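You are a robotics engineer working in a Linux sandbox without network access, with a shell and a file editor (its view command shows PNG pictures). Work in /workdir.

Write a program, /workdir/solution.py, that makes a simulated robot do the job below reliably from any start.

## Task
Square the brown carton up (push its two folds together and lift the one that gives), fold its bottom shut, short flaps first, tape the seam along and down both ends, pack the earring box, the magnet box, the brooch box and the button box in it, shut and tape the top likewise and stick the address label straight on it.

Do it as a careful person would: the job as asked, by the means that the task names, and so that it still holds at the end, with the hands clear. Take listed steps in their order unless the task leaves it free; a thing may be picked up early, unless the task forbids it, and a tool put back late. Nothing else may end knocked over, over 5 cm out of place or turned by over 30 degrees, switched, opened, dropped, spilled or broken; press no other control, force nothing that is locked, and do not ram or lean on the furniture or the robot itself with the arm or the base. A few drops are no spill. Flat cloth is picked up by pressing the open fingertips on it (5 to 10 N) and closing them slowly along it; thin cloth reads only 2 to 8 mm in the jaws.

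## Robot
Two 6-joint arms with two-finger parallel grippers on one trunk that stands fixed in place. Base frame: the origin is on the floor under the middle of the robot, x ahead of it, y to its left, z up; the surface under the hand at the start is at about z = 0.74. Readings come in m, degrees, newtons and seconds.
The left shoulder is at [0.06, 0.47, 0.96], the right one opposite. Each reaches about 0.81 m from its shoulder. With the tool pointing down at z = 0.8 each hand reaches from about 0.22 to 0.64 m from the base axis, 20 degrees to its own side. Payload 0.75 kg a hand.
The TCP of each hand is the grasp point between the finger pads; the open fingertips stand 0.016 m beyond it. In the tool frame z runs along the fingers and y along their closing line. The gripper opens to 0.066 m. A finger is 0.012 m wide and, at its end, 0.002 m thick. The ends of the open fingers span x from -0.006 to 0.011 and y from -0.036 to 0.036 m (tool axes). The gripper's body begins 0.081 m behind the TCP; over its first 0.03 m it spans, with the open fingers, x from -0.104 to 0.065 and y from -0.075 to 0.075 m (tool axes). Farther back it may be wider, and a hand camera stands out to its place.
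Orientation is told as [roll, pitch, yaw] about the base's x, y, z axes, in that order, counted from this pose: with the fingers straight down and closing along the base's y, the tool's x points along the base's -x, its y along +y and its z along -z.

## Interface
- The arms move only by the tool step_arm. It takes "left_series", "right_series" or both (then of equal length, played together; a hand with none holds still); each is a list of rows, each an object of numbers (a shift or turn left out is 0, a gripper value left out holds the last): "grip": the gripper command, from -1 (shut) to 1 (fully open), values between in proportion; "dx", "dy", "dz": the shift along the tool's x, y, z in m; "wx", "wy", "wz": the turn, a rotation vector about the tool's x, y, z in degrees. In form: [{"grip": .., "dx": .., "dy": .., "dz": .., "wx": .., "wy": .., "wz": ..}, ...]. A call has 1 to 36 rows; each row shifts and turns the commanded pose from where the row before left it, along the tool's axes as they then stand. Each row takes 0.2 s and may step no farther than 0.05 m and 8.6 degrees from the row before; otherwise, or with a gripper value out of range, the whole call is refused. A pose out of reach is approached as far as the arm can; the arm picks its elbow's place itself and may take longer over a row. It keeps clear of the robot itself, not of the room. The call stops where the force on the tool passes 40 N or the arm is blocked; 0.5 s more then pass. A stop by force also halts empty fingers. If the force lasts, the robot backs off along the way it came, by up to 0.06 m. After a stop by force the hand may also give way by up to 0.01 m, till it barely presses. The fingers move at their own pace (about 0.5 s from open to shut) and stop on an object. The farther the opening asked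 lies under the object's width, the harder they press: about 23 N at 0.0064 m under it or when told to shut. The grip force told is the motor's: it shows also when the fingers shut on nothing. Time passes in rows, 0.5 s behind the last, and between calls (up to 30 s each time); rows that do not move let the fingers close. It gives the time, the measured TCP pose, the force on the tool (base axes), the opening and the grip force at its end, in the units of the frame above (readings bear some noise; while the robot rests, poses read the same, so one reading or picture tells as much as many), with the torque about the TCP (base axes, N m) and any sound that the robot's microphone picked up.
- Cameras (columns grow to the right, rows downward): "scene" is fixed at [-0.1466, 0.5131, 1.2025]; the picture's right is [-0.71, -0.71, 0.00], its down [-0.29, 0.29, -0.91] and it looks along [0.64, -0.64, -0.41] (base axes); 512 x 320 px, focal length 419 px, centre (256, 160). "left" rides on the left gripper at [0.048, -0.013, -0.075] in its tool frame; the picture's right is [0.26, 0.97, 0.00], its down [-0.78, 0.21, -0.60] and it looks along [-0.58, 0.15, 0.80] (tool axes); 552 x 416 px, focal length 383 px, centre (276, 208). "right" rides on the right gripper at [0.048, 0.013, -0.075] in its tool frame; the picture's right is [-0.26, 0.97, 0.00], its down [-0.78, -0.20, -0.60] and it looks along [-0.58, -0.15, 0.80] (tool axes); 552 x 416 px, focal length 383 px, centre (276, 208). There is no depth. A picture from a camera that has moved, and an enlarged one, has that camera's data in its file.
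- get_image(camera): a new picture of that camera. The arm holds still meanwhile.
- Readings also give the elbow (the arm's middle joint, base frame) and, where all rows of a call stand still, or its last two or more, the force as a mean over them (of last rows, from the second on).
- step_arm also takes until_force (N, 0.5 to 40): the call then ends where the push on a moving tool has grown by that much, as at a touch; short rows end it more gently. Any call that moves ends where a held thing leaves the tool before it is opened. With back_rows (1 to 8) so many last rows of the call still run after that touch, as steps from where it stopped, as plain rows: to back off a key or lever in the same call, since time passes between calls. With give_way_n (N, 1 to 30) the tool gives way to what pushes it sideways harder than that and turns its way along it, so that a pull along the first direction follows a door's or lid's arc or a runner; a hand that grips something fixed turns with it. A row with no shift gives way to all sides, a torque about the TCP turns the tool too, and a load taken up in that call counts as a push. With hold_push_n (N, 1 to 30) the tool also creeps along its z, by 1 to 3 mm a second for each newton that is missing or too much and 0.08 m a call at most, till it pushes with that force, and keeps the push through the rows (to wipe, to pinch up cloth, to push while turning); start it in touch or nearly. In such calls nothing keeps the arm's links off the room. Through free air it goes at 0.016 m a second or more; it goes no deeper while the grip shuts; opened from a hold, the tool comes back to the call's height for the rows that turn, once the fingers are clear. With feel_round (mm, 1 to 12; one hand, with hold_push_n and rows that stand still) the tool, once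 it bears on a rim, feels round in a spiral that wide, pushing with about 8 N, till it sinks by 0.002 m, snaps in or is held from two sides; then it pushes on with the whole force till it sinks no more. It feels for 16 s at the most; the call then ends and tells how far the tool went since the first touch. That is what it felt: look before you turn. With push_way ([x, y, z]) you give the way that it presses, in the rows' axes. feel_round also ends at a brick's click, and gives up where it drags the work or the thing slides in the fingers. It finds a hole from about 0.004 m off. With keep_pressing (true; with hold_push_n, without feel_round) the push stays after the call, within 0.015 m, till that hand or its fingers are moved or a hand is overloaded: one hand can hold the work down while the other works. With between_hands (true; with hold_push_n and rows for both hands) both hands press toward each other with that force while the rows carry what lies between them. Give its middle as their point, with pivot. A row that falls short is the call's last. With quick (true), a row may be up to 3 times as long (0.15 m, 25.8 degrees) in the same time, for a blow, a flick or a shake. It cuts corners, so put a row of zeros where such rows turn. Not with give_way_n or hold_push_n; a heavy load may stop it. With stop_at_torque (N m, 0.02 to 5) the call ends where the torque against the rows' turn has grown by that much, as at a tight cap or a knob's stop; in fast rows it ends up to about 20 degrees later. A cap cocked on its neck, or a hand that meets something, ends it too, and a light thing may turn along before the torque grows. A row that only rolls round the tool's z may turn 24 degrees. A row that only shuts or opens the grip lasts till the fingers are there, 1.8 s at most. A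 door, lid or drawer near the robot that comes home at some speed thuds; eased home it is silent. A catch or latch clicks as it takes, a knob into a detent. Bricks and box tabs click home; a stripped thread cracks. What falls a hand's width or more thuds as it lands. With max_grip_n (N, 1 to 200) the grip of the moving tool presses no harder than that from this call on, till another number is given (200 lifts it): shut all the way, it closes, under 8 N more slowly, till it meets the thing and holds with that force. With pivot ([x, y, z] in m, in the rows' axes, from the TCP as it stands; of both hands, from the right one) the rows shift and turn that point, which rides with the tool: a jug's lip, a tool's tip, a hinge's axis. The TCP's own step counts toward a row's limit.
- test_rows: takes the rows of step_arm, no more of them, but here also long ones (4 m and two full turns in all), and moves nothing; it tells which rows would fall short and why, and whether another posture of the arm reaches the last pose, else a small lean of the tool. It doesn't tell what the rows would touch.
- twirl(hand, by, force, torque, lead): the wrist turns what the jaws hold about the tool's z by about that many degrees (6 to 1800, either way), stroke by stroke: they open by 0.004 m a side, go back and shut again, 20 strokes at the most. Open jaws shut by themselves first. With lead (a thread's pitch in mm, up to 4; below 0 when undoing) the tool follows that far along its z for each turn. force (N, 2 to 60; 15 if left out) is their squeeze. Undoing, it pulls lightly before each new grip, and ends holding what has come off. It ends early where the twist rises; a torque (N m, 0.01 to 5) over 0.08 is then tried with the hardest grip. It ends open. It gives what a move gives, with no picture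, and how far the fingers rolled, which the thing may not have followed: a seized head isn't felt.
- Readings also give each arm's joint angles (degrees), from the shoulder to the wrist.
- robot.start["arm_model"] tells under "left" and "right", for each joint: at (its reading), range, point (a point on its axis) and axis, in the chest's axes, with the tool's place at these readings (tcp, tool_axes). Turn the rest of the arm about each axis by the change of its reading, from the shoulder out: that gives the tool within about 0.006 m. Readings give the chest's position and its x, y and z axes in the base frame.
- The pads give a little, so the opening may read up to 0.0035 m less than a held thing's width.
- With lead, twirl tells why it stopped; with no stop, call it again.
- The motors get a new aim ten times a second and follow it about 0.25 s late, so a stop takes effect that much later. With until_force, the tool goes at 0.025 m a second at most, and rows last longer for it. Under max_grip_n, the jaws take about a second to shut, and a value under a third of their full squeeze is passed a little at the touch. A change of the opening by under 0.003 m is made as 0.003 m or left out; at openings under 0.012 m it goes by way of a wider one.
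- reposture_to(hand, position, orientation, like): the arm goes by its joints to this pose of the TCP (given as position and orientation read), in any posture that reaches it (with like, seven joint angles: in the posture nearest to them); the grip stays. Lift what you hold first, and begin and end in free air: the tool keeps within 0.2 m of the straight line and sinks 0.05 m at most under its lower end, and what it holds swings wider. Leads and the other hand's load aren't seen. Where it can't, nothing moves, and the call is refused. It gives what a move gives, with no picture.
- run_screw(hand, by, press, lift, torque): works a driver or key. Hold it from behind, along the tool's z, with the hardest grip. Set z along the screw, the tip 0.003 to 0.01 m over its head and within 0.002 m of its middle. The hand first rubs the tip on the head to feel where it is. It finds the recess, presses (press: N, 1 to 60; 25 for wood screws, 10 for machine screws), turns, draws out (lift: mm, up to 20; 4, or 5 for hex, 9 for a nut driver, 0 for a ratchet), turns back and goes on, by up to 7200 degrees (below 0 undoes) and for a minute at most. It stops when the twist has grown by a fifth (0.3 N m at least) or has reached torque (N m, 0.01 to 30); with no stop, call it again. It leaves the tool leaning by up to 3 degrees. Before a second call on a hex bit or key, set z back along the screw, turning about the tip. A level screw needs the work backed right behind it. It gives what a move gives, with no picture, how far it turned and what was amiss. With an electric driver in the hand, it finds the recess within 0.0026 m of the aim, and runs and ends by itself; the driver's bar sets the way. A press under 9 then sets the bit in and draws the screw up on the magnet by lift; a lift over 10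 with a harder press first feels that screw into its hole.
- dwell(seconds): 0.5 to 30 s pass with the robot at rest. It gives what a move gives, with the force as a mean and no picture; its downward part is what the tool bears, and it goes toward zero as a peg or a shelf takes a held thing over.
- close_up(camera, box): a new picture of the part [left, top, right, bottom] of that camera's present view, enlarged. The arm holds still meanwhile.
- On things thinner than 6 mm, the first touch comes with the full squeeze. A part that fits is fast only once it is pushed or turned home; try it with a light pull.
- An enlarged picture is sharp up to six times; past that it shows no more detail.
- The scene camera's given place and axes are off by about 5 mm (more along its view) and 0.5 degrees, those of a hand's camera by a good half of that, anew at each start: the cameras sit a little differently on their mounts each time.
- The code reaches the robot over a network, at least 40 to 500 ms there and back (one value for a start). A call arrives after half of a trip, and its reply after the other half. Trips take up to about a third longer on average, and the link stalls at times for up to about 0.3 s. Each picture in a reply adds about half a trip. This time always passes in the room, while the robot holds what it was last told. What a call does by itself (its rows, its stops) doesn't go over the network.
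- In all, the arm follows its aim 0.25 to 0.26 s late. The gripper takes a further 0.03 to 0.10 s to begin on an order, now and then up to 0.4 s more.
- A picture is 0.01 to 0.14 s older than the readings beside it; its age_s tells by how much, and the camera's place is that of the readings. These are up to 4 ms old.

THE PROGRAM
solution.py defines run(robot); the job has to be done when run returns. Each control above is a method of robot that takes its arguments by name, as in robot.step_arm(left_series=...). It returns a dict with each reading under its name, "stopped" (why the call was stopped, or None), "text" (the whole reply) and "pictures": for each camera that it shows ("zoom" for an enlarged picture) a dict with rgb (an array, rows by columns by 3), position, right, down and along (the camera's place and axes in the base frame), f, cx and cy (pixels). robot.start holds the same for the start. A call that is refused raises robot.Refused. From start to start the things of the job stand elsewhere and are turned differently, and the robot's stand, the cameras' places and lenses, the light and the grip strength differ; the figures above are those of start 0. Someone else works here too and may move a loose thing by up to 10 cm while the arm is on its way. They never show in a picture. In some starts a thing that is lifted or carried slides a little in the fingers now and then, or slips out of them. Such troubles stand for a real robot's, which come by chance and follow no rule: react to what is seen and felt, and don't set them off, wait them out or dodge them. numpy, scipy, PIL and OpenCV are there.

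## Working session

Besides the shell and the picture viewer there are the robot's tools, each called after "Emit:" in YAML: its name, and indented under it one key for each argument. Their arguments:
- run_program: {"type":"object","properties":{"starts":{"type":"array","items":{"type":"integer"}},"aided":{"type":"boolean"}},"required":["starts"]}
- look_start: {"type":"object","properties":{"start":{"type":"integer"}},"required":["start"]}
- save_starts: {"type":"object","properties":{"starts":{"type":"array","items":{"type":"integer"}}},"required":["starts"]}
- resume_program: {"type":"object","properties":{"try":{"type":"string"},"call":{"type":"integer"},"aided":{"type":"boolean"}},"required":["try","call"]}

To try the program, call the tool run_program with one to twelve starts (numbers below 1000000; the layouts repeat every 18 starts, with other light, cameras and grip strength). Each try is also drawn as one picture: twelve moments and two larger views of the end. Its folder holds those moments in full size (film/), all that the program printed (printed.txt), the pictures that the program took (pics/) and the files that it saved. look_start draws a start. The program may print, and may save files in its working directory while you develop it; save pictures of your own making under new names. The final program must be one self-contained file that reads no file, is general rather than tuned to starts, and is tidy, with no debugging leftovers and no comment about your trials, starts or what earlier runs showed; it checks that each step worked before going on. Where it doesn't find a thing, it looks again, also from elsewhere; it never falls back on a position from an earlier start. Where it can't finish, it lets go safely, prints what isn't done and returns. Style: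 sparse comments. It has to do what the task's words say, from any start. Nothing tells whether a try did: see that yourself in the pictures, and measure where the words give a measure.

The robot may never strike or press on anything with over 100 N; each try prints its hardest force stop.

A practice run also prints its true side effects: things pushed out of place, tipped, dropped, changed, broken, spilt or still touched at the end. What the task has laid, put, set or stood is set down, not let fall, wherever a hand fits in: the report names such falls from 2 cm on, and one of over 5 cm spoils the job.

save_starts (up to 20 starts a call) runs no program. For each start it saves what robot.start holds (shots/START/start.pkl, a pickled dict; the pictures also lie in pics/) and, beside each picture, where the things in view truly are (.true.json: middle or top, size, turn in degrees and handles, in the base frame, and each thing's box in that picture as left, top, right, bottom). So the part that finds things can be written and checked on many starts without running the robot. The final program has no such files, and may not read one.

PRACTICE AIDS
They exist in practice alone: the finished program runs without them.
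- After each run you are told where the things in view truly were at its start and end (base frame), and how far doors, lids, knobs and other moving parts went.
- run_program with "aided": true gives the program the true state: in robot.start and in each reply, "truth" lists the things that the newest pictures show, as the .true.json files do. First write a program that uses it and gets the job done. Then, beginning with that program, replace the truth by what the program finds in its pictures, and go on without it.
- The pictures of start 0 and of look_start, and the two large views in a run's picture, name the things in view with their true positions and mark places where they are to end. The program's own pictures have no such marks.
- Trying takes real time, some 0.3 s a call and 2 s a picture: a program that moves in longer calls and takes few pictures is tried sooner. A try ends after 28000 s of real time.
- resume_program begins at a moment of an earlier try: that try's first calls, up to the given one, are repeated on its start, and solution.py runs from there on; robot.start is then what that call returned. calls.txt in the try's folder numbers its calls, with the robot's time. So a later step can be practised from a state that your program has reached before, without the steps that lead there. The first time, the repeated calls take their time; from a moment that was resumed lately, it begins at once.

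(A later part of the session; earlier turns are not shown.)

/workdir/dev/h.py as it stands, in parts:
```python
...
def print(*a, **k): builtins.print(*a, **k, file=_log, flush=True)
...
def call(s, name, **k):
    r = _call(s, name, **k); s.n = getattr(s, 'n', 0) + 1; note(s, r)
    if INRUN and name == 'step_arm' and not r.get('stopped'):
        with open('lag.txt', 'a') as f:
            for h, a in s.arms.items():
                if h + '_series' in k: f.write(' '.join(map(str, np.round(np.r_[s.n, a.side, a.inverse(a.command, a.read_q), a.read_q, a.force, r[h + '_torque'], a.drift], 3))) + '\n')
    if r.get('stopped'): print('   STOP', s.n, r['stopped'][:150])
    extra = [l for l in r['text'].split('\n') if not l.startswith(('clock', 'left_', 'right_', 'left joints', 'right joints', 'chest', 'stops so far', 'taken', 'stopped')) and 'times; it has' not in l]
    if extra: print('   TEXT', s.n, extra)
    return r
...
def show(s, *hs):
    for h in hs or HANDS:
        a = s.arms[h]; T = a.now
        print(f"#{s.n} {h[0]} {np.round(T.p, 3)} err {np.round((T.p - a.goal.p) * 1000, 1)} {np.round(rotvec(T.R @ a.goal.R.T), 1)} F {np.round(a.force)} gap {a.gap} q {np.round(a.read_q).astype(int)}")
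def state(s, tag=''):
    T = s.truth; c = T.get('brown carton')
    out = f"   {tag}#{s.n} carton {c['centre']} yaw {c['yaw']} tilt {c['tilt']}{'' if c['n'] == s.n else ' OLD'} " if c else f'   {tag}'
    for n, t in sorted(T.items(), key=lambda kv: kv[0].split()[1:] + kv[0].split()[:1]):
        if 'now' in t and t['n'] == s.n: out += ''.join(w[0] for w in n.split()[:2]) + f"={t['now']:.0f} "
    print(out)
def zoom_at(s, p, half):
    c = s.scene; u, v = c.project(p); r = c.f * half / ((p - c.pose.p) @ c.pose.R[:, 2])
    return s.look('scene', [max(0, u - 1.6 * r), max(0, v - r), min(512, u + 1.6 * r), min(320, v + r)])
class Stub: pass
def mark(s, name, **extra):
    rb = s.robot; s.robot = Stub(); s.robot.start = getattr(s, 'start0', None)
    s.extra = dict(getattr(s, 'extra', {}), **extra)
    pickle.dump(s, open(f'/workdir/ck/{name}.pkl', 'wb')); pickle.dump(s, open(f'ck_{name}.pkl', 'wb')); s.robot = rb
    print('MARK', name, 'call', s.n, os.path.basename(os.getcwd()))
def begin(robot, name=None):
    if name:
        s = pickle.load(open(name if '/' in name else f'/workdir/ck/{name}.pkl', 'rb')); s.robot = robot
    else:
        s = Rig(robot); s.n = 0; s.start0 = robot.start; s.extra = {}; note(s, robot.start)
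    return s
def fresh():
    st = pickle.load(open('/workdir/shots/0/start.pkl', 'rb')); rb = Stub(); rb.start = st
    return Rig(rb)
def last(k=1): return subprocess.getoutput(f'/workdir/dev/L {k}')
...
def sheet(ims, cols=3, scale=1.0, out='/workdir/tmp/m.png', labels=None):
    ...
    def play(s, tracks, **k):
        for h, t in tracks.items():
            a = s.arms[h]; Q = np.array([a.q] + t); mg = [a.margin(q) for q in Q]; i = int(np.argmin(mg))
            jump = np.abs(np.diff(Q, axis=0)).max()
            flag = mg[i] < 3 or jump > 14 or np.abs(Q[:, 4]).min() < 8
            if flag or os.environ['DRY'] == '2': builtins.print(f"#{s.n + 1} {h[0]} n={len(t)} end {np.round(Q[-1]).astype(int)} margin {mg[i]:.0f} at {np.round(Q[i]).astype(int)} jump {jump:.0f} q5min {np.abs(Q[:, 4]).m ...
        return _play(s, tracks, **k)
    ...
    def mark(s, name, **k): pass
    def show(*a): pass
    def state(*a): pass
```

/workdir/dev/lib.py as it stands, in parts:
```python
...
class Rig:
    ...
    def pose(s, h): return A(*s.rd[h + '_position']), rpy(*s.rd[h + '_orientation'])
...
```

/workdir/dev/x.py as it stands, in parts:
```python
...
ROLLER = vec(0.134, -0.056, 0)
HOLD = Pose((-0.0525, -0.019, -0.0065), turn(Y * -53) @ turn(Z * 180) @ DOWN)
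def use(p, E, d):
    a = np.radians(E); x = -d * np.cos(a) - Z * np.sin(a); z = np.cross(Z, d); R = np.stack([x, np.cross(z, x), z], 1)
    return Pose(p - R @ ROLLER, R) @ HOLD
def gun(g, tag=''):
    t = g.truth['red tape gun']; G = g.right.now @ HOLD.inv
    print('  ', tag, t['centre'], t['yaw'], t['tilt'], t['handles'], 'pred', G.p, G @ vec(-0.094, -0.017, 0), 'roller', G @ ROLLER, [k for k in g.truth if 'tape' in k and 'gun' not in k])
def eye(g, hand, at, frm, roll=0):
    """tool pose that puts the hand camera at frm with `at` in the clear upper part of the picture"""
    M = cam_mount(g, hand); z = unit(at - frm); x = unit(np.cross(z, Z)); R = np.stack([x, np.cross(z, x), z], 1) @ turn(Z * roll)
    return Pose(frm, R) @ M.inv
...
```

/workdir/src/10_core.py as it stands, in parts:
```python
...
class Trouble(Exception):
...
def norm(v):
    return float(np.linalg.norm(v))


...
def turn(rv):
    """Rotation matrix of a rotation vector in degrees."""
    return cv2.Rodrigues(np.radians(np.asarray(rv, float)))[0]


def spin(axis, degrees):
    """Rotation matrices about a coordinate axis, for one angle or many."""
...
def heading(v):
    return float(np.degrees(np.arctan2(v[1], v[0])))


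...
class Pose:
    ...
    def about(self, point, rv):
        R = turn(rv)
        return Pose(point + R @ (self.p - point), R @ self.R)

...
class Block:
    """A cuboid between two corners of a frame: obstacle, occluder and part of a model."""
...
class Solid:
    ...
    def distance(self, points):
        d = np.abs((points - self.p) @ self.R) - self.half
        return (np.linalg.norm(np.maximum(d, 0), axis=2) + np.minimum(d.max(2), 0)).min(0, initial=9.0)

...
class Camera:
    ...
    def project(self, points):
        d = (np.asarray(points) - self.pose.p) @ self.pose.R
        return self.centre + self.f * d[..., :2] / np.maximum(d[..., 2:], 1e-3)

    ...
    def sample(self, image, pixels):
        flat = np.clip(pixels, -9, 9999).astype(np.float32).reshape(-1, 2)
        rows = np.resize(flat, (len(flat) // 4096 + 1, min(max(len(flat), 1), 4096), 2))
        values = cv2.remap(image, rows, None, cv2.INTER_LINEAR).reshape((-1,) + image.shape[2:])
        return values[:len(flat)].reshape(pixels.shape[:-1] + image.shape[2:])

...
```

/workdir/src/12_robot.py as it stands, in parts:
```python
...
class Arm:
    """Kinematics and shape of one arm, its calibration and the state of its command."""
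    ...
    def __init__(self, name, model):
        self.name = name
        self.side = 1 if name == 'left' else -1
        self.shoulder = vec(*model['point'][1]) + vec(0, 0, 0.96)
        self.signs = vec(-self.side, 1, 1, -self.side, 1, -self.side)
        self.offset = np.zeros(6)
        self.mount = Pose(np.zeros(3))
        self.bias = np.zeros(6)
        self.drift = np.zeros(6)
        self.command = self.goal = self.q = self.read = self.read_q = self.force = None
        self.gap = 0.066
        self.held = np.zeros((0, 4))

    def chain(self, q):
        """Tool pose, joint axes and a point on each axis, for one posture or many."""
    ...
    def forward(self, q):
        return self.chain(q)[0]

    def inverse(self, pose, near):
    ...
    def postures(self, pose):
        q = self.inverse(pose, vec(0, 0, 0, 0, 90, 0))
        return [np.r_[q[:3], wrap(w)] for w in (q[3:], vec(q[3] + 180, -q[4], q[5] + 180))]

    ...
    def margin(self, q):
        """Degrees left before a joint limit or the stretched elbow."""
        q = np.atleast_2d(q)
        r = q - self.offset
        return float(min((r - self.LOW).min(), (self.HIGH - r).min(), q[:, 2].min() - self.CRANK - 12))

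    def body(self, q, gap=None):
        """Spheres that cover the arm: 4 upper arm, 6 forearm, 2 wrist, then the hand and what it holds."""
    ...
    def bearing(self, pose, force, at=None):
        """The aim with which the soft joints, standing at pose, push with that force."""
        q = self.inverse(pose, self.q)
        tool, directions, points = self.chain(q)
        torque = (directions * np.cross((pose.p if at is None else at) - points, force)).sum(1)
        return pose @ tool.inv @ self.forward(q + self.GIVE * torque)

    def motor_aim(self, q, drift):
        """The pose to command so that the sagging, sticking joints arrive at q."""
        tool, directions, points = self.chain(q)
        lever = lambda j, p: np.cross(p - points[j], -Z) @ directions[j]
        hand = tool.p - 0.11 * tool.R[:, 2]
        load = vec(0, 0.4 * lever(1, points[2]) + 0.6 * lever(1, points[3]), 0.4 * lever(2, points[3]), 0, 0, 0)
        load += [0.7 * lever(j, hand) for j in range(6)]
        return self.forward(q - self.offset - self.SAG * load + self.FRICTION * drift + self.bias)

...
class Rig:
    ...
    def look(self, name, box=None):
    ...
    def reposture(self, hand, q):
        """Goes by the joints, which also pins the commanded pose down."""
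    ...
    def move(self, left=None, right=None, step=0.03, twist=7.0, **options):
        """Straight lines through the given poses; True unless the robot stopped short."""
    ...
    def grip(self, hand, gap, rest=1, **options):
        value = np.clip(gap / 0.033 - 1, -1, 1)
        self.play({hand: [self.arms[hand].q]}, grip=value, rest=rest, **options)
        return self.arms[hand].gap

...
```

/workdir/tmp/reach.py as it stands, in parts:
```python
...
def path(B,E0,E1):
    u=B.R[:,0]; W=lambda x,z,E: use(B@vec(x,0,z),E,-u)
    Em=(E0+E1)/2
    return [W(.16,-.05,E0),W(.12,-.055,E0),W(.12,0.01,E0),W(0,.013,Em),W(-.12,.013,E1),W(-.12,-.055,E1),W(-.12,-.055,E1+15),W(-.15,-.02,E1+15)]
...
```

```bash
cd /workdir; cat > tmp/t2.py <<'E'
import sys; sys.path.insert(0,'/workdir/dev')
from x import *
ims=[];L=[]
for s in map(int,sys.argv[1:]):
    g=pickle.load(open(f'ck/cal_{s}.pkl','rb')); V=g.extra['views']; res=0.0025
    P=np.stack([*np.meshgrid(np.arange(0.75,0.2,-res),np.arange(0.6,-0.75,-res),indexing='ij'),np.zeros((220,540))+0.75],-1)
    best=np.zeros(P.shape[:2]); im=np.zeros(P.shape,np.uint8)
    for v in V:
        uv=v.project(P); ok=v.sample(v.clear.astype(np.float32),uv)>0.99; d=v.pose.p-P; w=ok*(d[...,2]/np.linalg.norm(d,axis=2))*(((P-v.pose.p)@v.pose.R[:,2])>0.05)
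        c=v.sample(v.rgb,uv); im[w>best]=c[w>best]; best=np.maximum(best,w)
    im=cv2.convertScaleAbs(im,alpha=1.2)
    for x in (0.3,0.4,0.5,0.6): im[int((0.75-x)/res),::4]=(0,255,255)
    for y in (-0.6,-0.4,-0.2,0,0.2,0.4): im[::4,int((0.6-y)/res)]=(0,255,255) if y else (255,0,0)
    ims.append(im);L.append(str(s))
sheet(ims,3,1.0,labels=L)
E
python3 -B tmp/t2.py 0 1 2 3 4 5 6 7 8
```

```text
(no output)
```

View /workdir/tmp/m.png

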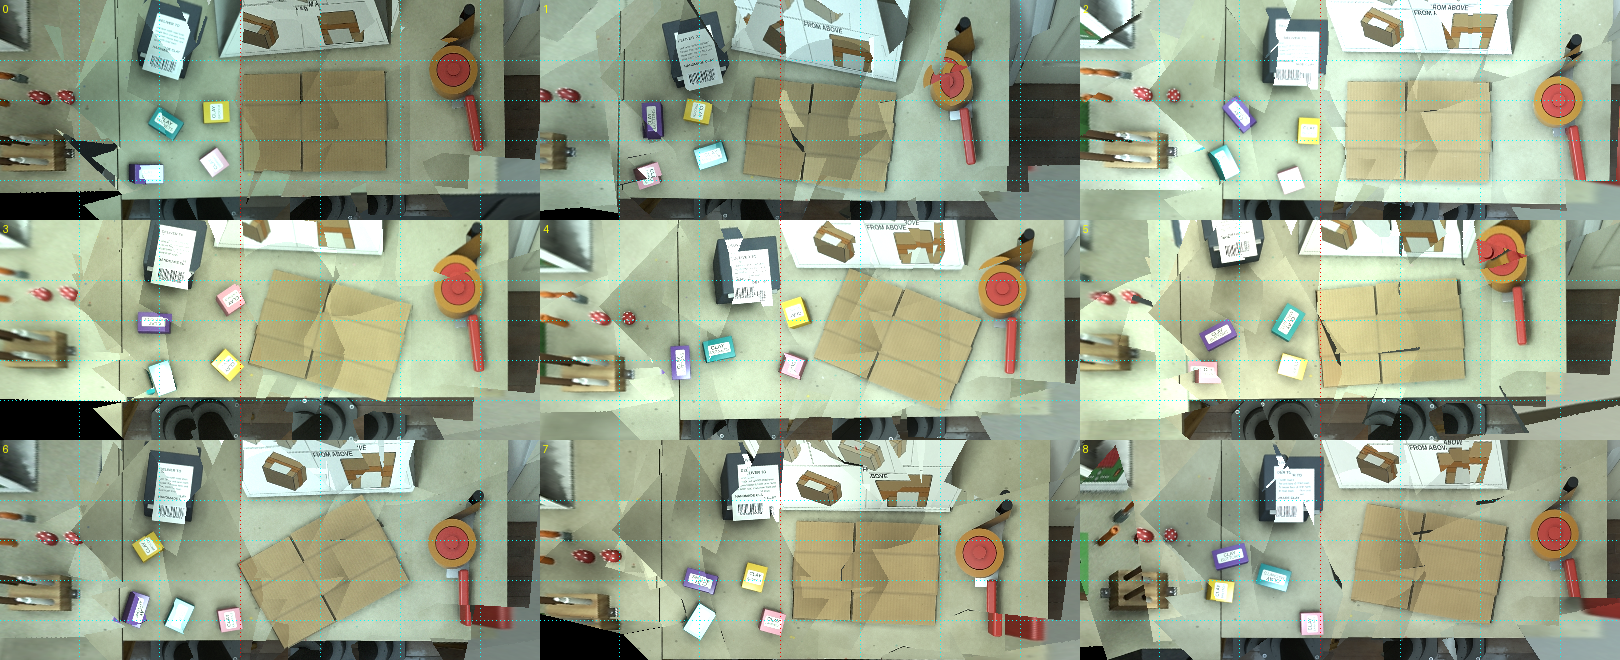

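```bash
cd /workdir
cat > src/14_plan.py <<'E'


# ---------------------------------------------------------------- planning

class Room:
    """What one arm has to keep clear of; only its fingers and their load may meet what it is to touch."""

    def __init__(self, rig, hand, touch=(), ignore=()):
        self.arm = rig.arms[hand]
        blocks = {name: thing.blocks() for name, thing in rig.things.items() if name not in ignore}
        self.everything = Solid([b for group in blocks.values() for b in group])
        self.untouchable = Solid([b for name, group in blocks.items() if name not in touch for b in group])
        other = rig.arms[HANDS[1 - HANDS.index(hand)]]
        self.other = None if 'arm' in ignore else other.body(other.q)

    def clearance(self, qs, gap=None):
        centres, radii = self.arm.body(np.atleast_2d(qs), gap)
        gaps = [solid.distance(centres[:, part].reshape(-1, 3)).reshape(len(centres), -1) - radii[part]
                for solid, part in ((self.everything, np.s_[:27]), (self.untouchable, np.s_[27:]))]
        gaps.append(between((centres[:, :7], radii[:7]), (centres[:, 12:], radii[12:])))
        if self.other:
            gaps.append(between((centres, radii), self.other) - 0.01)
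        return np.hstack(gaps).min(1)

    def rate(self, poses, gap=None):
        """The better wrist posture for a way through the poses, as (score, joint angles); below 0 it can't be done."""
        best = -9.0, None
        for q in self.arm.postures(poses[0]):
            if self.arm.margin(q) < 0:
                continue
            qs = self.arm.track(poses, q)
            slack = min(self.arm.margin(qs) / 12, (np.abs(qs[:, 4]).min() - 8) / 15, 1)
            if slack > max(best[0], 0) - 0.3:
                slack = min(slack, self.clearance(qs, gap).min() / 0.02)
                if slack > 0:
                    slack *= 1 - np.abs(q - self.arm.q).sum() / 4000
            if slack > best[0]:
                best = slack, qs
        return best

    def path(self, start, goal, margin, allowed=None):
        """Corners of a joint space path that keeps the margin, or nearly as much as its ends do."""
        arm, rng = self.arm, np.random.default_rng(0)
        ends = np.array([start, goal])
        given = self.clearance(ends) - 0.002

        def free(a, b):
            qs = np.linspace(a, b, int(np.abs(b - a) @ arm.SWEEP / 0.015) + 2)
            need = np.minimum(margin, (given + 0.08 * (np.abs(qs[:, None] - ends) @ arm.SWEEP)).min(1))
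            return (all((self.clearance(qs[k::4]) >= need[k::4]).all() for k in range(min(4, len(qs))))
                    and (allowed is None or allowed(arm.chain(qs)[0].R).all()))

        def trace(tree, k):
            return [] if k is None else trace(tree, tree[k][1]) + [tree[k][0]]

        def grow(tree, to, reach):
            k = int((np.abs(np.array([node[0] for node in tree]) - to) @ arm.SWEEP).argmin())
            share = min(1.0, reach / (np.abs(to - tree[k][0]) @ arm.SWEEP + 1e-9))
            q = tree[k][0] + (to - tree[k][0]) * share
            if free(tree[k][0], q):
                tree.append((q, k))
                return q

        if free(start, goal):
            return [start, goal]
        trees = [(start, None)], [(goal, None)]
        for attempt in range(3000):
            mine, theirs = trees[attempt % 2], trees[1 - attempt % 2]
            spread = vec(15, 20, 20, 20, 20, 20) * rng.uniform(0.2, 1.5 + attempt / 300)
            to = start + (goal - start) * rng.integers(3) / 2 + rng.normal(size=6) * spread - vec(0, 10, 0, 0, 0, 0)
            q = grow(mine, np.clip(to, arm.LOW + vec(8, 60, 40, 8, 8, 8), arm.HIGH - 8), rng.choice([0.08, 0.25, 1.0]))
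            if q is not None and grow(theirs, q, 9.0) is not None:
                corners = trace(trees[0], len(trees[0]) - 1) + trace(trees[1], len(trees[1]) - 1)[-2::-1]
                for _ in range(40):
                    i, j = sorted(rng.integers(len(corners) - 1, size=2))
                    a, b = (corners[k] + (corners[k + 1] - corners[k]) * rng.random() for k in (i, j))
                    if i < j and len(corners) - (j - i) < 6 and free(a, b):
                        corners[i + 1:j + 1] = a, b
                    k = rng.integers(len(corners))
                    if 0 < k < len(corners) - 1 and free(corners[k - 1], corners[k + 1]):
                        del corners[k]
                return corners


def between(a, b):
    """For each sphere of a, the gap to the nearest sphere of b."""
    return (np.linalg.norm(a[0][..., None, :] - b[0][..., None, :, :], axis=-1) - b[1]).min(-1) - a[1]


class Mover(Rig):
    """Adds moves that keep clear of the known things."""

    def __init__(self, robot):
        super().__init__(robot)
        self.things = fixtures(self)

    def travel(self, hand, q, gap=None, pace=0.035, allowed=None):
        arm = self.arms[hand]
        for attempt in range(3):
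            if gap is not None and gap < arm.gap - 0.003:
                self.grip(hand, gap)
            room = Room(self, hand)
            corners = room.path(arm.q, q, 0.025, allowed) or room.path(arm.q, q, 0.01, allowed)
            if corners is None:
                raise Trouble(f'no free way for the {hand} arm')
            arm.bias = np.zeros(6)
            if self.follow(hand, corners, pace):
                if gap is not None and gap > arm.gap + 0.003:
                    self.grip(hand, gap)
                return
        raise Trouble(f'the {hand} arm is blocked')

    def follow(self, hand, corners, pace):
        """Rows along a joint space path; past the straight wrist it goes by the joints."""
        arm, track = self.arms[hand], []
        for a, b in zip(corners, corners[1:]):
            tips = arm.body(np.linspace(a, b, 9))[0][:, 10:]
            length = np.linalg.norm(np.diff(tips, axis=0), axis=2).max(1).sum()
            track += list(np.linspace(a, b, int(max(length / pace, np.abs(b - a).max() / (200 * pace))) + 2)[1:]) + [b]
        rows = []
        for k, q in enumerate(track):
            if min(abs(q[4]), abs((rows or [arm.q])[-1][4])) > 11:
                rows.append(q)
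                continue
            if rows and not self.play({hand: rows}):
                return False
            rows = []
            if abs(q[4]) > 11 or k == len(track) - 1 or np.abs(q - arm.q).max() > 25 and abs(q[4]) > 4:
                self.reposture(hand, q)
        return not rows or self.play({hand: rows}, rest=1)

    def choose(self, options, gap=None, touch=(), ignore=(), enough=0.85):
        """The best of (cost, ways, note), with ways as poses for each hand; gives its joint tracks and its note."""
        rooms, best = {}, (0.0, None)
        for cost, ways, note in sorted(options, key=lambda option: option[0]):
            if 1 - cost < best[0] or best[0] > enough - cost:
                break
            score, tracks = 1.0, {}
            for hand, poses in ways.items():
                if hand not in rooms:
                    rooms[hand] = Room(self, hand, touch, tuple(ignore) + ('arm',) * (len(ways) > 1))
                slack, tracks[hand] = rooms[hand].rate(poses, gap)
                score = min(score, slack)
                if score * (1 - cost) <= best[0]:
                    break
            else:
                best = score * (1 - cost), (tracks, note)
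        return best[1]

    def enter(self, options, what, gap=None, touch=(), ignore=(), **travel):
        """Goes to the first poses of the best option and gives its note."""
        chosen = self.choose(options, gap, touch, ignore)
        if chosen is None:
            raise Trouble(f'no way to {what}')
        tracks, note = chosen
        if len(tracks) > 1:
            for hand, other in (HANDS, HANDS[::-1]):
                if between(self.arms[hand].body(self.arms[hand].q), self.arms[other].body(tracks[other][0])).min() < 0.04:
                    self.withdraw(hand)
        for hand, qs in tracks.items():
            self.travel(hand, qs[0], gap, **travel)
        return note

    def withdraw(self, hand):
        arm = self.arms[hand]
        self.travel(hand, min(arm.postures(Pose((0.3, 0.36 * arm.side, 1.02), rpy(0, -25, 0))), key=lambda q: norm(q - arm.q)))
E
cat > src/13_things.py <<'E'


# ---------------------------------------------------------------- the things

def flat(x, y, yaw, z=TABLE):
    return Pose((x, y, z), spin(2, yaw))


class Thing:
    """A rigid thing made of cuboids, each given as (low corner, high corner)."""

    def __init__(self, pose, parts):
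        self.pose, self.parts = pose, parts

    def blocks(self):
        return [Block(self.pose, low, high) for low, high in self.parts]


class Carton:
    """The frame has x along the long walls and z along the tube; flap angles count inward from straight on."""
    LONG, WIDE, BOARD, FLAP = 0.21, 0.15, 0.0035, 0.076
    HINGE = 0.048, 0.044
    END, SIDE, LID = LONG / 2 + BOARD, WIDE / 2 + BOARD, HINGE[0] + BOARD

    def __init__(self, pose, shear=2.0):
        self.pose, self.shear = pose, shear
        self.flaps = np.zeros((2, 4))

    def corners(self):
        """Hinge lines counter-clockwise; the first wall is the one that lay on the table."""
        a, b = vec(-self.LONG, -self.WIDE, 0) / 2, vec(self.LONG, -self.WIDE, 0) / 2
        rise = self.WIDE * spin(2, self.shear)[:, 0]
        return np.array([a, b, b + rise, a + rise])

    def wall(self, k):
        a, b = self.corners()[[k, (k + 1) % 4]]
        return self.pose @ Pose((a + b) / 2, spin(2, heading(b - a)))

    def flap(self, k, angle, end=1):
        """Frame on the hinge: z along the flap, y out of its inner face."""
        return self.wall(k) @ Pose(end * self.HINGE[k % 2] * Z, spin(0, -end * angle))

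    def blocks(self):
        blocks = []
        for k in range(4):
            half, high = (self.LONG, self.WIDE)[k % 2] / 2, self.HINGE[k % 2]
            blocks.append(Block(self.wall(k), (-half, -self.BOARD, -high), (half, 0, high)))
            for end, angle in zip((1, -1), self.flaps[:, k]):
                blocks.append(Block(self.flap(k, angle, end), (self.BOARD - half, -self.BOARD, 0),
                                    (half - self.BOARD, 0, end * self.FLAP)))
        return blocks


BOXES = {'earring box': (0.052, 0.052, 0.026), 'magnet box': (0.075, 0.05, 0.03),
         'brooch box': (0.062, 0.05, 0.024), 'button box': (0.08, 0.045, 0.028)}
GUN = [((-0.153, -0.027, 0.016), (-0.027, -0.006, 0.042)), ((-0.021, -0.048, 0.002), (0.087, 0.06, 0.056)),
       ((0.07, -0.07, 0.0), (0.148, -0.015, 0.058))]
FEEDER = [((-0.06, -0.059, 0), (0.06, 0.059, 0.075)), ((-0.038, -0.084, 0.07), (0.038, -0.059, 0.078))]


def box(name, pose):
    length, width, height = BOXES[name]
    return Thing(pose, [((-length / 2, -width / 2, 0), (length / 2, width / 2, height))])


def leaflet(foot):
    return Thing(foot @ Pose(0 * Z, spin(1, 36)), [((0, -0.21, 0), (0.004, 0.21, 0.328))])


def fixtures(rig):
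    origin = Pose(0 * Z)
    robot = [((-0.4, -0.7, 0), (0.19, 0.7, 0.84))] + [(a.shoulder - (0.07, 0.07, 0.2), a.shoulder + (0.06, 0.07, 0.04))
                                                    for a in rig.arms.values()]
    beyond = [((0.8, -1, 0), (1.0, 1, 1.6)), ((0.24, 0.38, 0), (1.0, 1, 0.83)), ((0.55, 0.43, 0), (1.0, 1, 1.05))]
    return {'table': Thing(origin, [((0.19, -1, 0), (1.0, 1, TABLE))]), 'robot': Thing(origin, robot),
            'beyond': Thing(origin, beyond)}
E
python3 - <<'E'
p='/workdir/dev/h.py'; s=open(p).read()
s=s.replace("""s = pickle.load(open(name if '/' in name else f'/workdir/ck/{name}.pkl', 'rb')); s.robot = robot
    else:
        s = Rig(robot)""","""s = pickle.load(open(name if '/' in name else f'/workdir/ck/{name}.pkl', 'rb')); s.robot = robot; s.__class__ = Top
        if robot is None: s.robot = Stub()
        s.robot.start = s.start0
        for a in s.arms.values(): a.held = getattr(a, 'held', np.zeros((0, 4)))
        if not hasattr(s, 'things'): s.things = fixtures(s)
    else:
        s = Top(robot)""")
s=s.replace("class Stub: pass","class Stub: pass\nTop = getattr(m, 'Job', None) or getattr(m, 'Seer', None) or Mover")
s=s.replace("    return Rig(rb)","    s = Top(rb); s.start0 = st; s.n = 0; s.extra = {}; s.truth = {}\n    return s")
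open(p,'w').write(s)
E
cat > tmp/t1.py <<'E'
import sys; sys.path.insert(0,'/workdir/dev')
from x import *
g=begin(None,'tape0'); B=Pose((0.411,-0.1025,0.864),spin(2,-43)); c=g.things['carton']=Carton(B,90); c.flaps[0]=90
g.things['leaflet']=leaflet(flat(0.585,-0.077,-11)); g.things['feeder']=Thing(flat(0.593,0.217,-76),FEEDER)
r=Room(g,'left'); print(r.clearance(g.left.q), Room(g,'right').clearance(g.right.q))
a=g.left.inverse(Pose((0.35,0.1,0.8),DOWN),vec(0,0,0,0,90,0)); b=g.left.inverse(Pose((0.45,0.3,0.8),rpy(0,-60,0)),vec(0,0,0,0,-30,0))
for q0,q1 in ((a,b),(a,g.left.inverse(g.left.goal+Z*0.04,g.left.q))):
    t=time.time(); p=r.path(q0,q1,0.025); print(r.clearance([q0,q1]),time.time()-t); print(np.round(p))
E
python3 -B tmp/t1.py
```

```text
[-0.0112] [0.0579]
[0.0027 0.0022] 0.17624998092651367
[[-52.  35.  89.   0.  56. -52.]
 [-50.  32.  93.   2.  58. -48.]
 [-48.  29. 106.  -9.  27. -30.]
 [-47.  27. 114. -17.   6. -18.]
 [-44.  28. 124. -29. -19.  -4.]
 [-38.  30. 136. -45. -49.  12.]]
[0.0027 0.021 ] 0.11898469924926758
[[-52.  35.  89.   0.  56. -52.]
 [-51.  33.  90.   2.  56. -49.]
 [-50.  25.  92.  11.  54. -41.]
 [-53.  20.  84.  19.  46. -36.]
 [-65.  29.  79.  27.  36. -40.]]
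```

```bash
cd /workdir; python3 - <<'E'
p='/workdir/src/12_robot.py'; s=open(p).read()
s=s.replace("""        self.held = np.zeros((0, 4))
""","""        self.held = np.zeros((0, 4))
        self.weight, self.centre_of_mass = 0.0, np.zeros(3)
""")
s=s.replace("""        return self.forward(q - self.offset - self.SAG * load + self.FRICTION * drift + self.bias)""","""        carried = self.weight * vec(*[lever(j, tool @ self.centre_of_mass) for j in range(6)])
        return self.forward(q - self.offset - self.SAG * load - self.GIVE * carried + self.FRICTION * drift + self.bias)""")
open(p,'w').write(s)
p='/workdir/dev/h.py'; s=open(p).read()
s=s.replace("a.held = getattr(a, 'held', np.zeros((0, 4)))","a.__dict__ = dict(Arm(a.name, s.start0['arm_model'][a.name]).__dict__, **a.__dict__)")
s=s.replace("a.force, r[h + '_torque'], a.drift], 3)","a.force, r[h + '_torque'], a.drift, a.weight], 3)")
open(p,'w').write(s)
E
cat > solution.py <<'E'
import sys; sys.path.insert(0, '/workdir/dev')
from x import *
def run(robot):
    g = begin(robot, 'tape0'); a = g.right
    B = Pose((0.411, -0.1025, 0.916), turn(Z * -43)); u, v = B.R[:, 0], B.R[:, 1]
    c = g.things['carton'] = Carton(B - Z * 0.052, 90); c.flaps[0] = 90
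    g.things['leaflet'] = leaflet(flat(0.585, -0.077, -11)); g.things['feeder'] = Thing(flat(0.593, 0.217, -76), FEEDER)
    a.weight, a.centre_of_mass, a.bias = 4.0, HOLD.inv @ vec(0.03, 0, 0), np.zeros(6)
    e, r = 0.1085, 0.013
    def W(x, z, E, n=(0, 0), force=0):
        T = use(B @ vec(x, -0.006, z), E, -u)
        return a.bearing(T, -force * (B.R @ vec(n[0], 0, n[1])), B @ vec(x, 0, z)) + B.R @ vec(n[0], 0, n[1]) * -force * 0.0007, T
    def go(*args, step=0.008, rest=0, **k):
        aim, T = W(*args, **k); g.move(right=aim, step=step, twist=4, rest=rest)
        print(f'#{g.n}', np.round(args[:3], 3), 'roller', np.round(B.inv @ (a.now @ HOLD.inv @ ROLLER) * 1000, 1), 'aim', np.round(B.inv @ (aim @ HOLD.inv @ ROLLER) * 1000), 'dq', np.round(a.q - a.read_q - a.offset, 1), a.gap)
    go(e + 0.045, -0.05, 85); go(e + 0.025, -0.055, 85)
    go(e + r, -0.055, 85, (1, 0), 5, rest=2)
    for z in (-0.04, -0.025, -0.01, 0.0): go(e + r, z, 85, (1, 0), 5)
    for t in (30, 60, 90):
        s, co = np.sin(np.radians(t)), np.cos(np.radians(t)); go(e + r * co, r * s, 83, (co, s), 4, step=0.005)
    for x in (0.085, 0.06, 0.04): go(x, r, 80, (0, 1), 6)
    mark(g, 'tape1')
    R = turn(Z * -90) @ turn(Y * -50) @ DOWN; S = Pose(B @ vec(-0.01, 0.058, 0) - R @ vec(0.009, 0, 0.016), R)
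    g.move(left=[g.left.goal + Z * 0.05, S + Z * 0.035], step=0.02, grip=-1); g.move(left=S - Z * 0.025, step=0.008, rest=1); show(g, 'left')
    for x in (0.01, -0.02, -0.05, -0.08, -e): go(x, r, np.interp(x, (-0.1, 0.045), (42, 80)), (0, 1), 6)
    mark(g, 'tape2')
    for t in (120, 150, 180):
        s, co = np.sin(np.radians(t)), np.cos(np.radians(t)); go(-e + r * co, r * s, 40, (co, s), 3, step=0.005)
    for z in (-0.015, -0.03, -0.045, -0.06): go(-e - r, z, 38, (-1, 0), 5)
    mark(g, 'tape3')
    for E in (46, 54, 62): go(-e - r, -0.06, E, (-1, 0), 2, rest=1)
    go(-e - 0.05, -0.05, 62); go(-e - 0.03, 0.04, 65, step=0.02); go(0.0, 0.07, 80, step=0.03); go(0.1, 0.07, 80, step=0.03); g.move(right=a.goal + vec(-0.1, -0.25, 0))
    zoom_at(g, B @ vec(-0.06, 0, 0), 0.1); state(g); gun(g)
    g.move(left=g.left.goal + Z * 0.08, grip=1)
    G = Pose((0.496, -0.439, 0.772), turn(Z * 8)); T = G @ HOLD; T = T.about(T.p, Z * 3)
    a.held = np.array([[*(HOLD.inv @ vec(*p[:3])), p[3]] for p in ((0.033, 0.006, 0, 0.06), (0.125, -0.045, 0, 0.04), (-0.13, -0.017, 0, 0.02))])
    q = a.inverse(T + Z * 0.08, vec(0, 0, 0, 160, 30, 0)); print(q)
    g.travel('right', q, pace=0.022, allowed=lambda R: (R @ HOLD.R.T)[..., 2, 2] > -0.15)
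    g.look('right'); gun(g)
    T0 = G @ Pose((-0.050, -0.017, -0.005), turn(Y * -48) @ turn(Z * 180) @ DOWN); T0 = T0.about(T0.p, Z * 3)
    g.move(right=[T + Z * 0.02, T0], step=0.006, rest=2); show(g, 'right'); g.look('right'); gun(g)
    g.grip('right', 0.05, rest=2); a.weight = 0; a.held = np.zeros((0, 4)); g.move(right=T0 + Z * 0.08, step=0.015); g.look('right'); gun(g)
    mark(g, 'taped')
    for h, at, frm in (('right', B @ vec(0.09, 0, -0.02), B @ vec(0.25, -0.05, 0.1)), ('left', B @ vec(-0.09, 0, -0.02), B @ vec(-0.22, 0.05, 0.13))):
        g.enter([(0, {h: [eye(g, h, at, frm, roll)]}, None) for roll in range(0, 360, 30)], 'look'); g.look(h)
E
dev/dry
```

```text
#225 [ 0.01   0.013 70.828] roller [  8.3 -11.1  -2. ] aim [  8. -11.  -2.] dq [ 0.  0. -0. -0. -0.  0.] 0.0218
#226 [-0.02   0.013 62.966] roller [-22.7 -10.7  -2. ] aim [-23. -11.  -2.] dq [ 0. -0. -0. -0. -0. -0.] 0.0218
#227 [-0.05   0.013 55.103] roller [-53.6 -10.2  -2.1] aim [-54. -10.  -2.] dq [ 0. -0. -0. -0.  0. -0.] 0.0218
#228 [-0.08   0.013 47.241] roller [-84.1  -9.6  -2.6] aim [-84. -10.  -3.] dq [ 0. -0. -0. -0.  0. -0.] 0.0218
#229 [-0.108  0.013 42.   ] roller [-112.7   -9.1   -3. ] aim [-113.   -9.   -3.] dq [ 0. -0. -0. -0.  0. -0.] 0.0218
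#230 [-0.115  0.011 40.   ] roller [-112.1   -7.3    5.3] aim [-112.   -7.    5.] dq [ 0. -0. -0. -0.  0. -0.] 0.0218
#231 [-0.12   0.006 40.   ] roller [-112.6   -6.8    4.3] aim [-113.   -7.    4.] dq [ 0. -0. -0. -0.  0. -0.] 0.0218
#232 [-0.122  0.    40.   ] roller [-112.    -6.1    2.1] aim [-112.   -6.    2.] dq [ 0. -0. -0. -0.  0. -0.] 0.0218
#233 [-0.122 -0.015 38.   ] roller [-105.9   -6.4  -11.6] aim [-106.   -6.  -12.] dq [ 0. -0. -0. -0.  0. -0.] 0.0218
#234 [-0.122 -0.03  38.   ] roller [-105.8   -6.4  -26.7] aim [-106.   -6.  -27.] dq [ 0. -0. -0. -0.  0. -0.] 0.0218
#235 [-0.122 -0.045 38.   ] roller [-105.8   -6.5  -41.8] aim [-106.   -7.  -42.] dq [ 0. -0. -0. -0.  0. -0.] 0.0218
#236 [-0.122 -0.06  38.   ] roller [-105.7   -6.6  -57. ] aim [-106.   -7.  -57.] dq [ 0. -0. -0. -0.  0. -0.] 0.0218
#237 [-0.122 -0.06  46.   ] roller [-114.6   -6.2  -58.9] aim [-115.   -6.  -59.] dq [ 0. -0. -0. -0.  0. -0.] 0.0218
#238 [-0.122 -0.06  54.   ] roller [-114.1   -6.2  -59.1] aim [-114.   -6.  -59.] dq [ 0. -0. -0. -0.  0. -0.] 0.0218
#239 [-0.122 -0.06  62.   ] roller [-113.7   -6.1  -59.4] aim [-114.   -6.  -59.] dq [ 0. -0. -0. -0.  0. -0.] 0.0218
#240 [-0.158 -0.05  62.   ] roller [-158.5   -6.   -50. ] aim [-159.   -6.  -50.] dq [ 0. -0. -0. -0.  0. -0.] 0.0218
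#241 [-0.138  0.04  65.   ] roller [-138.5   -6.    40. ] aim [-138.   -6.   40.] dq [ 0. -0. -0. -0.  0. -0.] 0.0218
#242 [ 0.    0.07 80.  ] roller [ 0. -6. 70.] aim [-0. -6. 70.] dq [ 0.  0. -0.  0.  0.  0.] 0.0218
#243 [ 0.1   0.07 80.  ] roller [100.  -6.  70.] aim [100.  -6.  70.] dq [ 0. -0. -0.  0.  0.  0.] 0.0218
    [0.548, -0.22, 1.013] -52.0 89 [[0.53, -0.201, 1.104]] pred [ 0.4034 -0.4468  1.1277] [ 0.3792 -0.4243  1.2173] roller [ 0.38   -0.4251  0.986 ] []
[ -6.3547  11.0297 146.4275 153.2838  31.9977  12.4631]
    [0.548, -0.22, 1.013] -52.0 89 [[0.53, -0.201, 1.104]] pred [ 0.4946 -0.4365  0.852 ] [ 0.4055 -0.4711  0.852 ] roller [ 0.6368 -0.4659  0.852 ] []
    [0.548, -0.22, 1.013] -52.0 89 [[0.53, -0.201, 1.104]] pred [ 0.4971 -0.4341  0.7689] [ 0.4084 -0.4686  0.7771] roller [ 0.6388 -0.4636  0.7572] []
    [0.548, -0.22, 1.013] -52.0 89 [[0.53, -0.201, 1.104]] pred [ 0.4971 -0.4341  0.8489] [ 0.4084 -0.4686  0.8571] roller [ 0.6388 -0.4636  0.8372] []
dry ok
```

Emit:
resume_program:
  try: "042_start1"
  call: 209
  aided: true

```text
start 1: the program ran to its end; ended at 525 s after 49 calls; force stops 0; side effects: none; picture: runs/046_start1/film.png
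truly, at the start (base frame, m): brown carton middle [0.426, -0.021, 0.742], turned -97.0 degrees; earring box middle [0.309, 0.33, 0.753], turned -161.0 degrees; brown carton inside top [0.384, -0.016, 0.818], turned -97.0 degrees; magnet box middle [0.36, 0.175, 0.755], turned -72.0 degrees; brooch box middle [0.467, 0.209, 0.752], turned 169.0 degrees; button box middle [0.445, 0.319, 0.754], turned 4.0 degrees; address label middle [0.567, 0.21, 0.815], turned -76.0 degrees; brown carton front bottom flap middle [0.34, -0.011, 0.742], turned to 0.0 degrees (shut 90.0, open 0.0); brown carton left bottom flap middle [0.348, 0.018, 0.748], turned to 0.0 degrees (shut 90.0, open 0.0); brown carton back bottom flap middle [0.323, -0.16, 0.751], turned to 0.0 degrees (shut 90.0, open 0.0); brown carton left wall middle [0.43, 0.009, 0.748], turned to 2.0 degrees (shut 90.0, open 0.0); brown carton back wall middle [0.409, -0.17, 0.751], turned to 178.0 degrees (shut 90.0, open 0.0); brown carton left top flap middle [0.511, -0.001, 0.748], turned to 0.0 degrees (shut 90.0, open 0.0); brown carton front top flap middle [0.512, -0.031, 0.742], turned to 0.0 degrees (shut 90.0, open 0.0); brown carton back top flap middle [0.495, -0.18, 0.751], turned to 0.0 degrees (shut 90.0, open 0.0); carton leaflet middle [0.684, -0.096, 0.873], turned -101.0 degrees
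truly, at the end (base frame, m): brown carton middle [0.341, -0.187, 0.864], turned -38.0 degrees; earring box middle [0.309, 0.33, 0.753], turned -161.0 degrees; magnet box middle [0.36, 0.175, 0.755], turned -72.0 degrees; brooch box middle [0.467, 0.209, 0.752], turned 169.0 degrees; button box middle [0.445, 0.319, 0.754], turned 4.0 degrees; address label middle [0.567, 0.21, 0.815], turned -76.0 degrees; brown carton right bottom flap middle [0.445, -0.17, 0.905], turned to 95.0 degrees (shut 90.0, open 0.0); brown carton right wall middle [0.474, -0.195, 0.864], turned to 88.2 degrees (shut 90.0, open 0.0); brown carton left bottom flap middle [0.336, -0.086, 0.903], turned to 97.2 degrees (shut 90.0, open 0.0); brown carton left wall middle [0.307, -0.062, 0.864], turned to 88.2 degrees (shut 90.0, open 0.0); brown carton back bottom flap middle [0.421, -0.093, 0.935], turned to 53.3 degrees (shut 90.0, open 0.0); brown carton front bottom flap middle [0.36, -0.163, 0.935], turned to 53.3 degrees (shut 90.0, open 0.0); brown carton right top flap middle [0.474, -0.195, 0.782], turned to -0.0 degrees (shut 90.0, open 0.0); brown carton back wall middle [0.44, -0.069, 0.864], turned to 91.8 degrees (shut 90.0, open 0.0); brown carton left top flap middle [0.308, -0.062, 0.782], turned to 1.3 degrees (shut 90.0, open 0.0); brown carton back top flap middle [0.441, -0.069, 0.778], turned to -1.4 degrees (shut 90.0, open 0.0)
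truly, parts that move: brown carton front bottom flap turns from 90 (shut) to 0 (open) degrees: 0 at the start, 0 to 90.5 on the way, 53.3 at the end; brown carton left bottom flap turns from 90 (shut) to 0 (open) degrees: 0 at the start, 0 to 97.2 on the way, 97.2 at the end; brown carton back bottom flap turns from 90 (shut) to 0 (open) degrees: 0 at the start, 0 to 90.4 on the way, 53.3 at the end; brown carton left wall turns from 90 (shut) to 0 (open) degrees: 2 at the start, 2 to 90.2 on the way, 88.2 at the end; brown carton back wall turns from 90 (shut) to 0 (open) degrees: 178 at the start, 89.8 to 178 on the way, 91.8 at the end; brown carton left top flap turns from 90 (shut) to 0 (open) degrees: 0 at the start, 0 to 1.3 on the way, 1.3 at the end; brown carton front top flap turns from 90 (shut) to 0 (open) degrees: 0 at the start, 0 to 0 on the way, 0 at the end; brown carton back top flap turns from 90 (shut) to 0 (open) degrees: 0 at the start, -2.1 to 1.1 on the way, -1.4 at the end
```

```bash
cd /workdir; cat $(dev/L)/log.txt | cut -c1-150; dev/su -c 3 -s 0.8 -6
```

```text
#210 [ 0.154 -0.05  85.   ] roller [155.1  -4.2 -46.7] aim [154.  -6. -50.] dq [ 0.1  0.1  0.4  0.  -0.1  0.1] 0.0218
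#211 [ 0.134 -0.055 85.   ] roller [135.4  -4.8 -58.9] aim [134.  -6. -55.] dq [ 0.1 -0.8  0.5  0.1 -0.   0.2] 0.0218
#212 [ 0.122 -0.055 85.   ] roller [115.3  -4.4 -59.6] aim [102.  -4. -56.] dq [ 0.5 -0.9  0.7  1.2  0.1  0.8] 0.0218
#213 [ 0.122 -0.04  85.   ] roller [113.9  -5.3 -47.6] aim [101.  -4. -41.] dq [ 0.5 -1.   0.4  0.8  0.2  1.4] 0.0218
#214 [ 0.122 -0.025 85.   ] roller [113.3  -5.3 -32.2] aim [101.  -4. -25.] dq [ 0.5 -0.9  0.3  0.9  0.2  1. ] 0.0218
#215 [ 0.122 -0.01  85.   ] roller [113.3  -5.4 -14.9] aim [101.  -4. -10.] dq [ 0.4 -0.8  0.5  0.9 -0.1  1.1] 0.0218
#216 [ 0.122  0.    85.   ] roller [113.   -4.8  -4.6] aim [101.  -4.  -0.] dq [ 0.3 -0.6  0.2  1.1  0.2  1.1] 0.0218
#217 [ 0.12   0.006 83.   ] roller [113.   -5.4  -3.6] aim [105.  -6.   1.] dq [ 0.4 -1.   0.7  0.3 -0.1  0.9] 0.0218
#218 [ 0.115  0.011 83.   ] roller [113.   -8.   -3.3] aim [106.  -8.   2.] dq [ 0.2 -0.9  0.3  0.7  0.1  0.2] 0.0218
#219 [ 0.108  0.013 83.   ] roller [112.9  -8.1  -0.2] aim [108. -10.   3.] dq [ 0.3 -0.8  0.7  0.1 -0.1  0.4] 0.0218
   TEXT 220 ['heard: rip']
#220 [ 0.085  0.013 80.   ] roller [105.5 -12.1  -4.4] aim [ 84. -11.  -2.] dq [ 1.  -0.6  0.4  1.2  0.3  2.3] 0.0222
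#221 [ 0.06   0.013 80.   ] roller [ 97.8 -14.3  -4.5] aim [ 59. -12.  -2.] dq [ 1.5 -0.7  0.2  2.9  0.4  3.4] 0.023
#222 [ 0.04   0.013 80.   ] roller [ 70.  -11.2   8.1] aim [ 39. -12.  -2.] dq [1.2 0.5 0.6 2.  0.1 3.8] 0.0254
MARK tape1 call 222 046_start1
#224 l [ 0.45  -0.05   0.935] err [ 7.  -3.6 26.8] [-3.  -1.1 -0. ] F [ 2. -1. 13.] gap 0.0 q [-41  41  66 -58  46  77]
#225 [ 0.01   0.013 70.828] roller [15.9 -6.5  8.4] aim [  8. -11.  -2.] dq [ 0.1  0.3  1.   0.8 -0.3  0.9] 0.0242
   TEXT 226 ['heard: snap']
#226 [-0.02   0.013 62.966] roller [-16.9  -7.8   8.2] aim [-23. -11.  -2.] dq [ 0.2  0.6  0.5  0.4 -0.1  1.5] 0.0238
#227 [-0.05   0.013 55.103] roller [-46.6  -7.5   8.3] aim [-54. -10.  -2.] dq [ 0.2  0.4  0.6  0.8 -0.3  1.3] 0.0234
#228 [-0.08   0.013 47.241] roller [-77.9  -6.9   7.6] aim [-84. -10.  -3.] dq [ 0.1  0.5  0.2  0.9 -0.1  1.3] 0.0234
#229 [-0.108  0.013 42.   ] roller [-107.5   -7.6    7.9] aim [-113.   -9.   -3.] dq [ 0.   0.6  0.2  0.8 -0.2  1.4] 0.023
MARK tape2 call 229 046_start1
#230 [-0.115  0.011 40.   ] roller [-110.3   -7.    13.3] aim [-112.   -7.    5.] dq [-0.2  0.7 -0.2  0.5 -0.   0.7] 0.023
#231 [-0.12   0.006 40.   ] roller [-109.7   -6.5   13.8] aim [-113.   -7.    4.] dq [-0.1  0.7 -0.   0.5 -0.2  1. ] 0.023
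#232 [-0.122  0.    40.   ] roller [-109.5   -6.    13.2] aim [-112.   -6.    2.] dq [-0.2  0.6  0.4  0.6 -0.4  1.3] 0.023
#233 [-0.122 -0.015 38.   ] roller [-105.5   -4.6    1.7] aim [-106.   -6.  -12.] dq [-0.3  0.7  0.5  0.8 -0.2  1.4] 0.023
#234 [-0.122 -0.03  38.   ] roller [-102.1   -2.    -5.3] aim [-106.   -6.  -27.] dq [-0.5  1.   0.4  1.7 -0.2  2.8] 0.023
#235 [-0.122 -0.045 38.   ] roller [-99.3   0.4 -14. ] aim [-106.   -7.  -42.] dq [-0.5  1.5 -0.   2.4  0.1  3.9] 0.0242
#236 [-0.122 -0.06  38.   ] roller [-97.4  -0.9 -27.4] aim [-106.   -7.  -57.] dq [-0.4  1.1  0.6  2.3 -0.6  4.9] 0.0257
MARK tape3 call 236 046_start1
#237 [-0.122 -0.06  46.   ] roller [-101.6    0.8  -34.4] aim [-115.   -6.  -59.] dq [-0.2  0.8  0.5  2.4 -0.3  5. ] 0.0273
#238 [-0.122 -0.06  54.   ] roller [-104.9   -0.4  -42.6] aim [-114.   -6.  -59.] dq [-0.3  0.4  0.7  1.6 -0.4  3.6] 0.0285
#239 [-0.122 -0.06  62.   ] roller [-106.2    1.7  -42.5] aim [-114.   -6.  -59.] dq [-0.3  0.6  0.8  1.7 -0.1  2.9] 0.0281
#240 [-0.158 -0.05  62.   ] roller [-160.8   -2.9  -46.9] aim [-159.   -6.  -50.] dq [-0.2  0.1  0.2  0.5  0.1 -0.6] 0.0218
#241 [-0.138  0.04  65.   ] roller [-139.3   -5.5   36.9] aim [-138.   -6.   40.] dq [-0.3 -0.8  0.6  0.4 -0.4 -0.1] 0.0218
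#242 [ 0.    0.07 80.  ] roller [-0.3 -3.8 63.5] aim [-0. -6. 70.] dq [-0.3 -0.8 -0.1  0.4  0.4 -0.3] 0.0218
#243 [ 0.1   0.07 80.  ] roller [99.1 -2.7 73.1] aim [100.  -6.  70.] dq [-0.   0.1  0.2 -0.3  0.3  0.1] 0.0218
   #245 carton [0.353, -0.172, 0.864] yaw -41.0 tilt 90 bb=53 fb=53 lb=97 bt=-2 lt=1 bw=90 lw=90 
    [0.39, -0.455, 1.136] -112.0 64 [[0.393, -0.404, 1.216]] pred [ 0.4041 -0.4449  1.1308] [ 0.3795 -0.4221  1.2202] roller [ 0.3817 -0.4234  0.9889]
[ -6.3547  11.0297 146.4275 153.2838  31.9977  12.4631]
    [0.493, -0.436, 0.875] 12.0 25 [[0.413, -0.47, 0.836]] pred [ 0.4957 -0.438   0.8528] [ 0.4065 -0.4721  0.8526] roller [ 0.6378 -0.4683  0.8532] [
#250 r [ 0.449 -0.464  0.768] err [ 0.6 -0.9  0.8] [-0.2 -0.5 -0.2] F [-7.  1.  2.] gap 0.0218 q [ -6  28 143 165  38   5]
    [0.501, -0.432, 0.786] 12.0 11 [[0.415, -0.467, 0.769]] pred [ 0.4978 -0.4351  0.77  ] [ 0.409  -0.4694  0.7776] roller [ 0.6395 -0.465   0.7596] 
    [0.508, -0.431, 0.769] 15.0 0 [[0.422, -0.472, 0.769]] pred [ 0.4963 -0.4347  0.8464] [ 0.4076 -0.4691  0.8555] roller [ 0.6378 -0.4646  0.8334] [
MARK taped call 254 046_start1
[245, 249, 251, 254, 256, 258]
```

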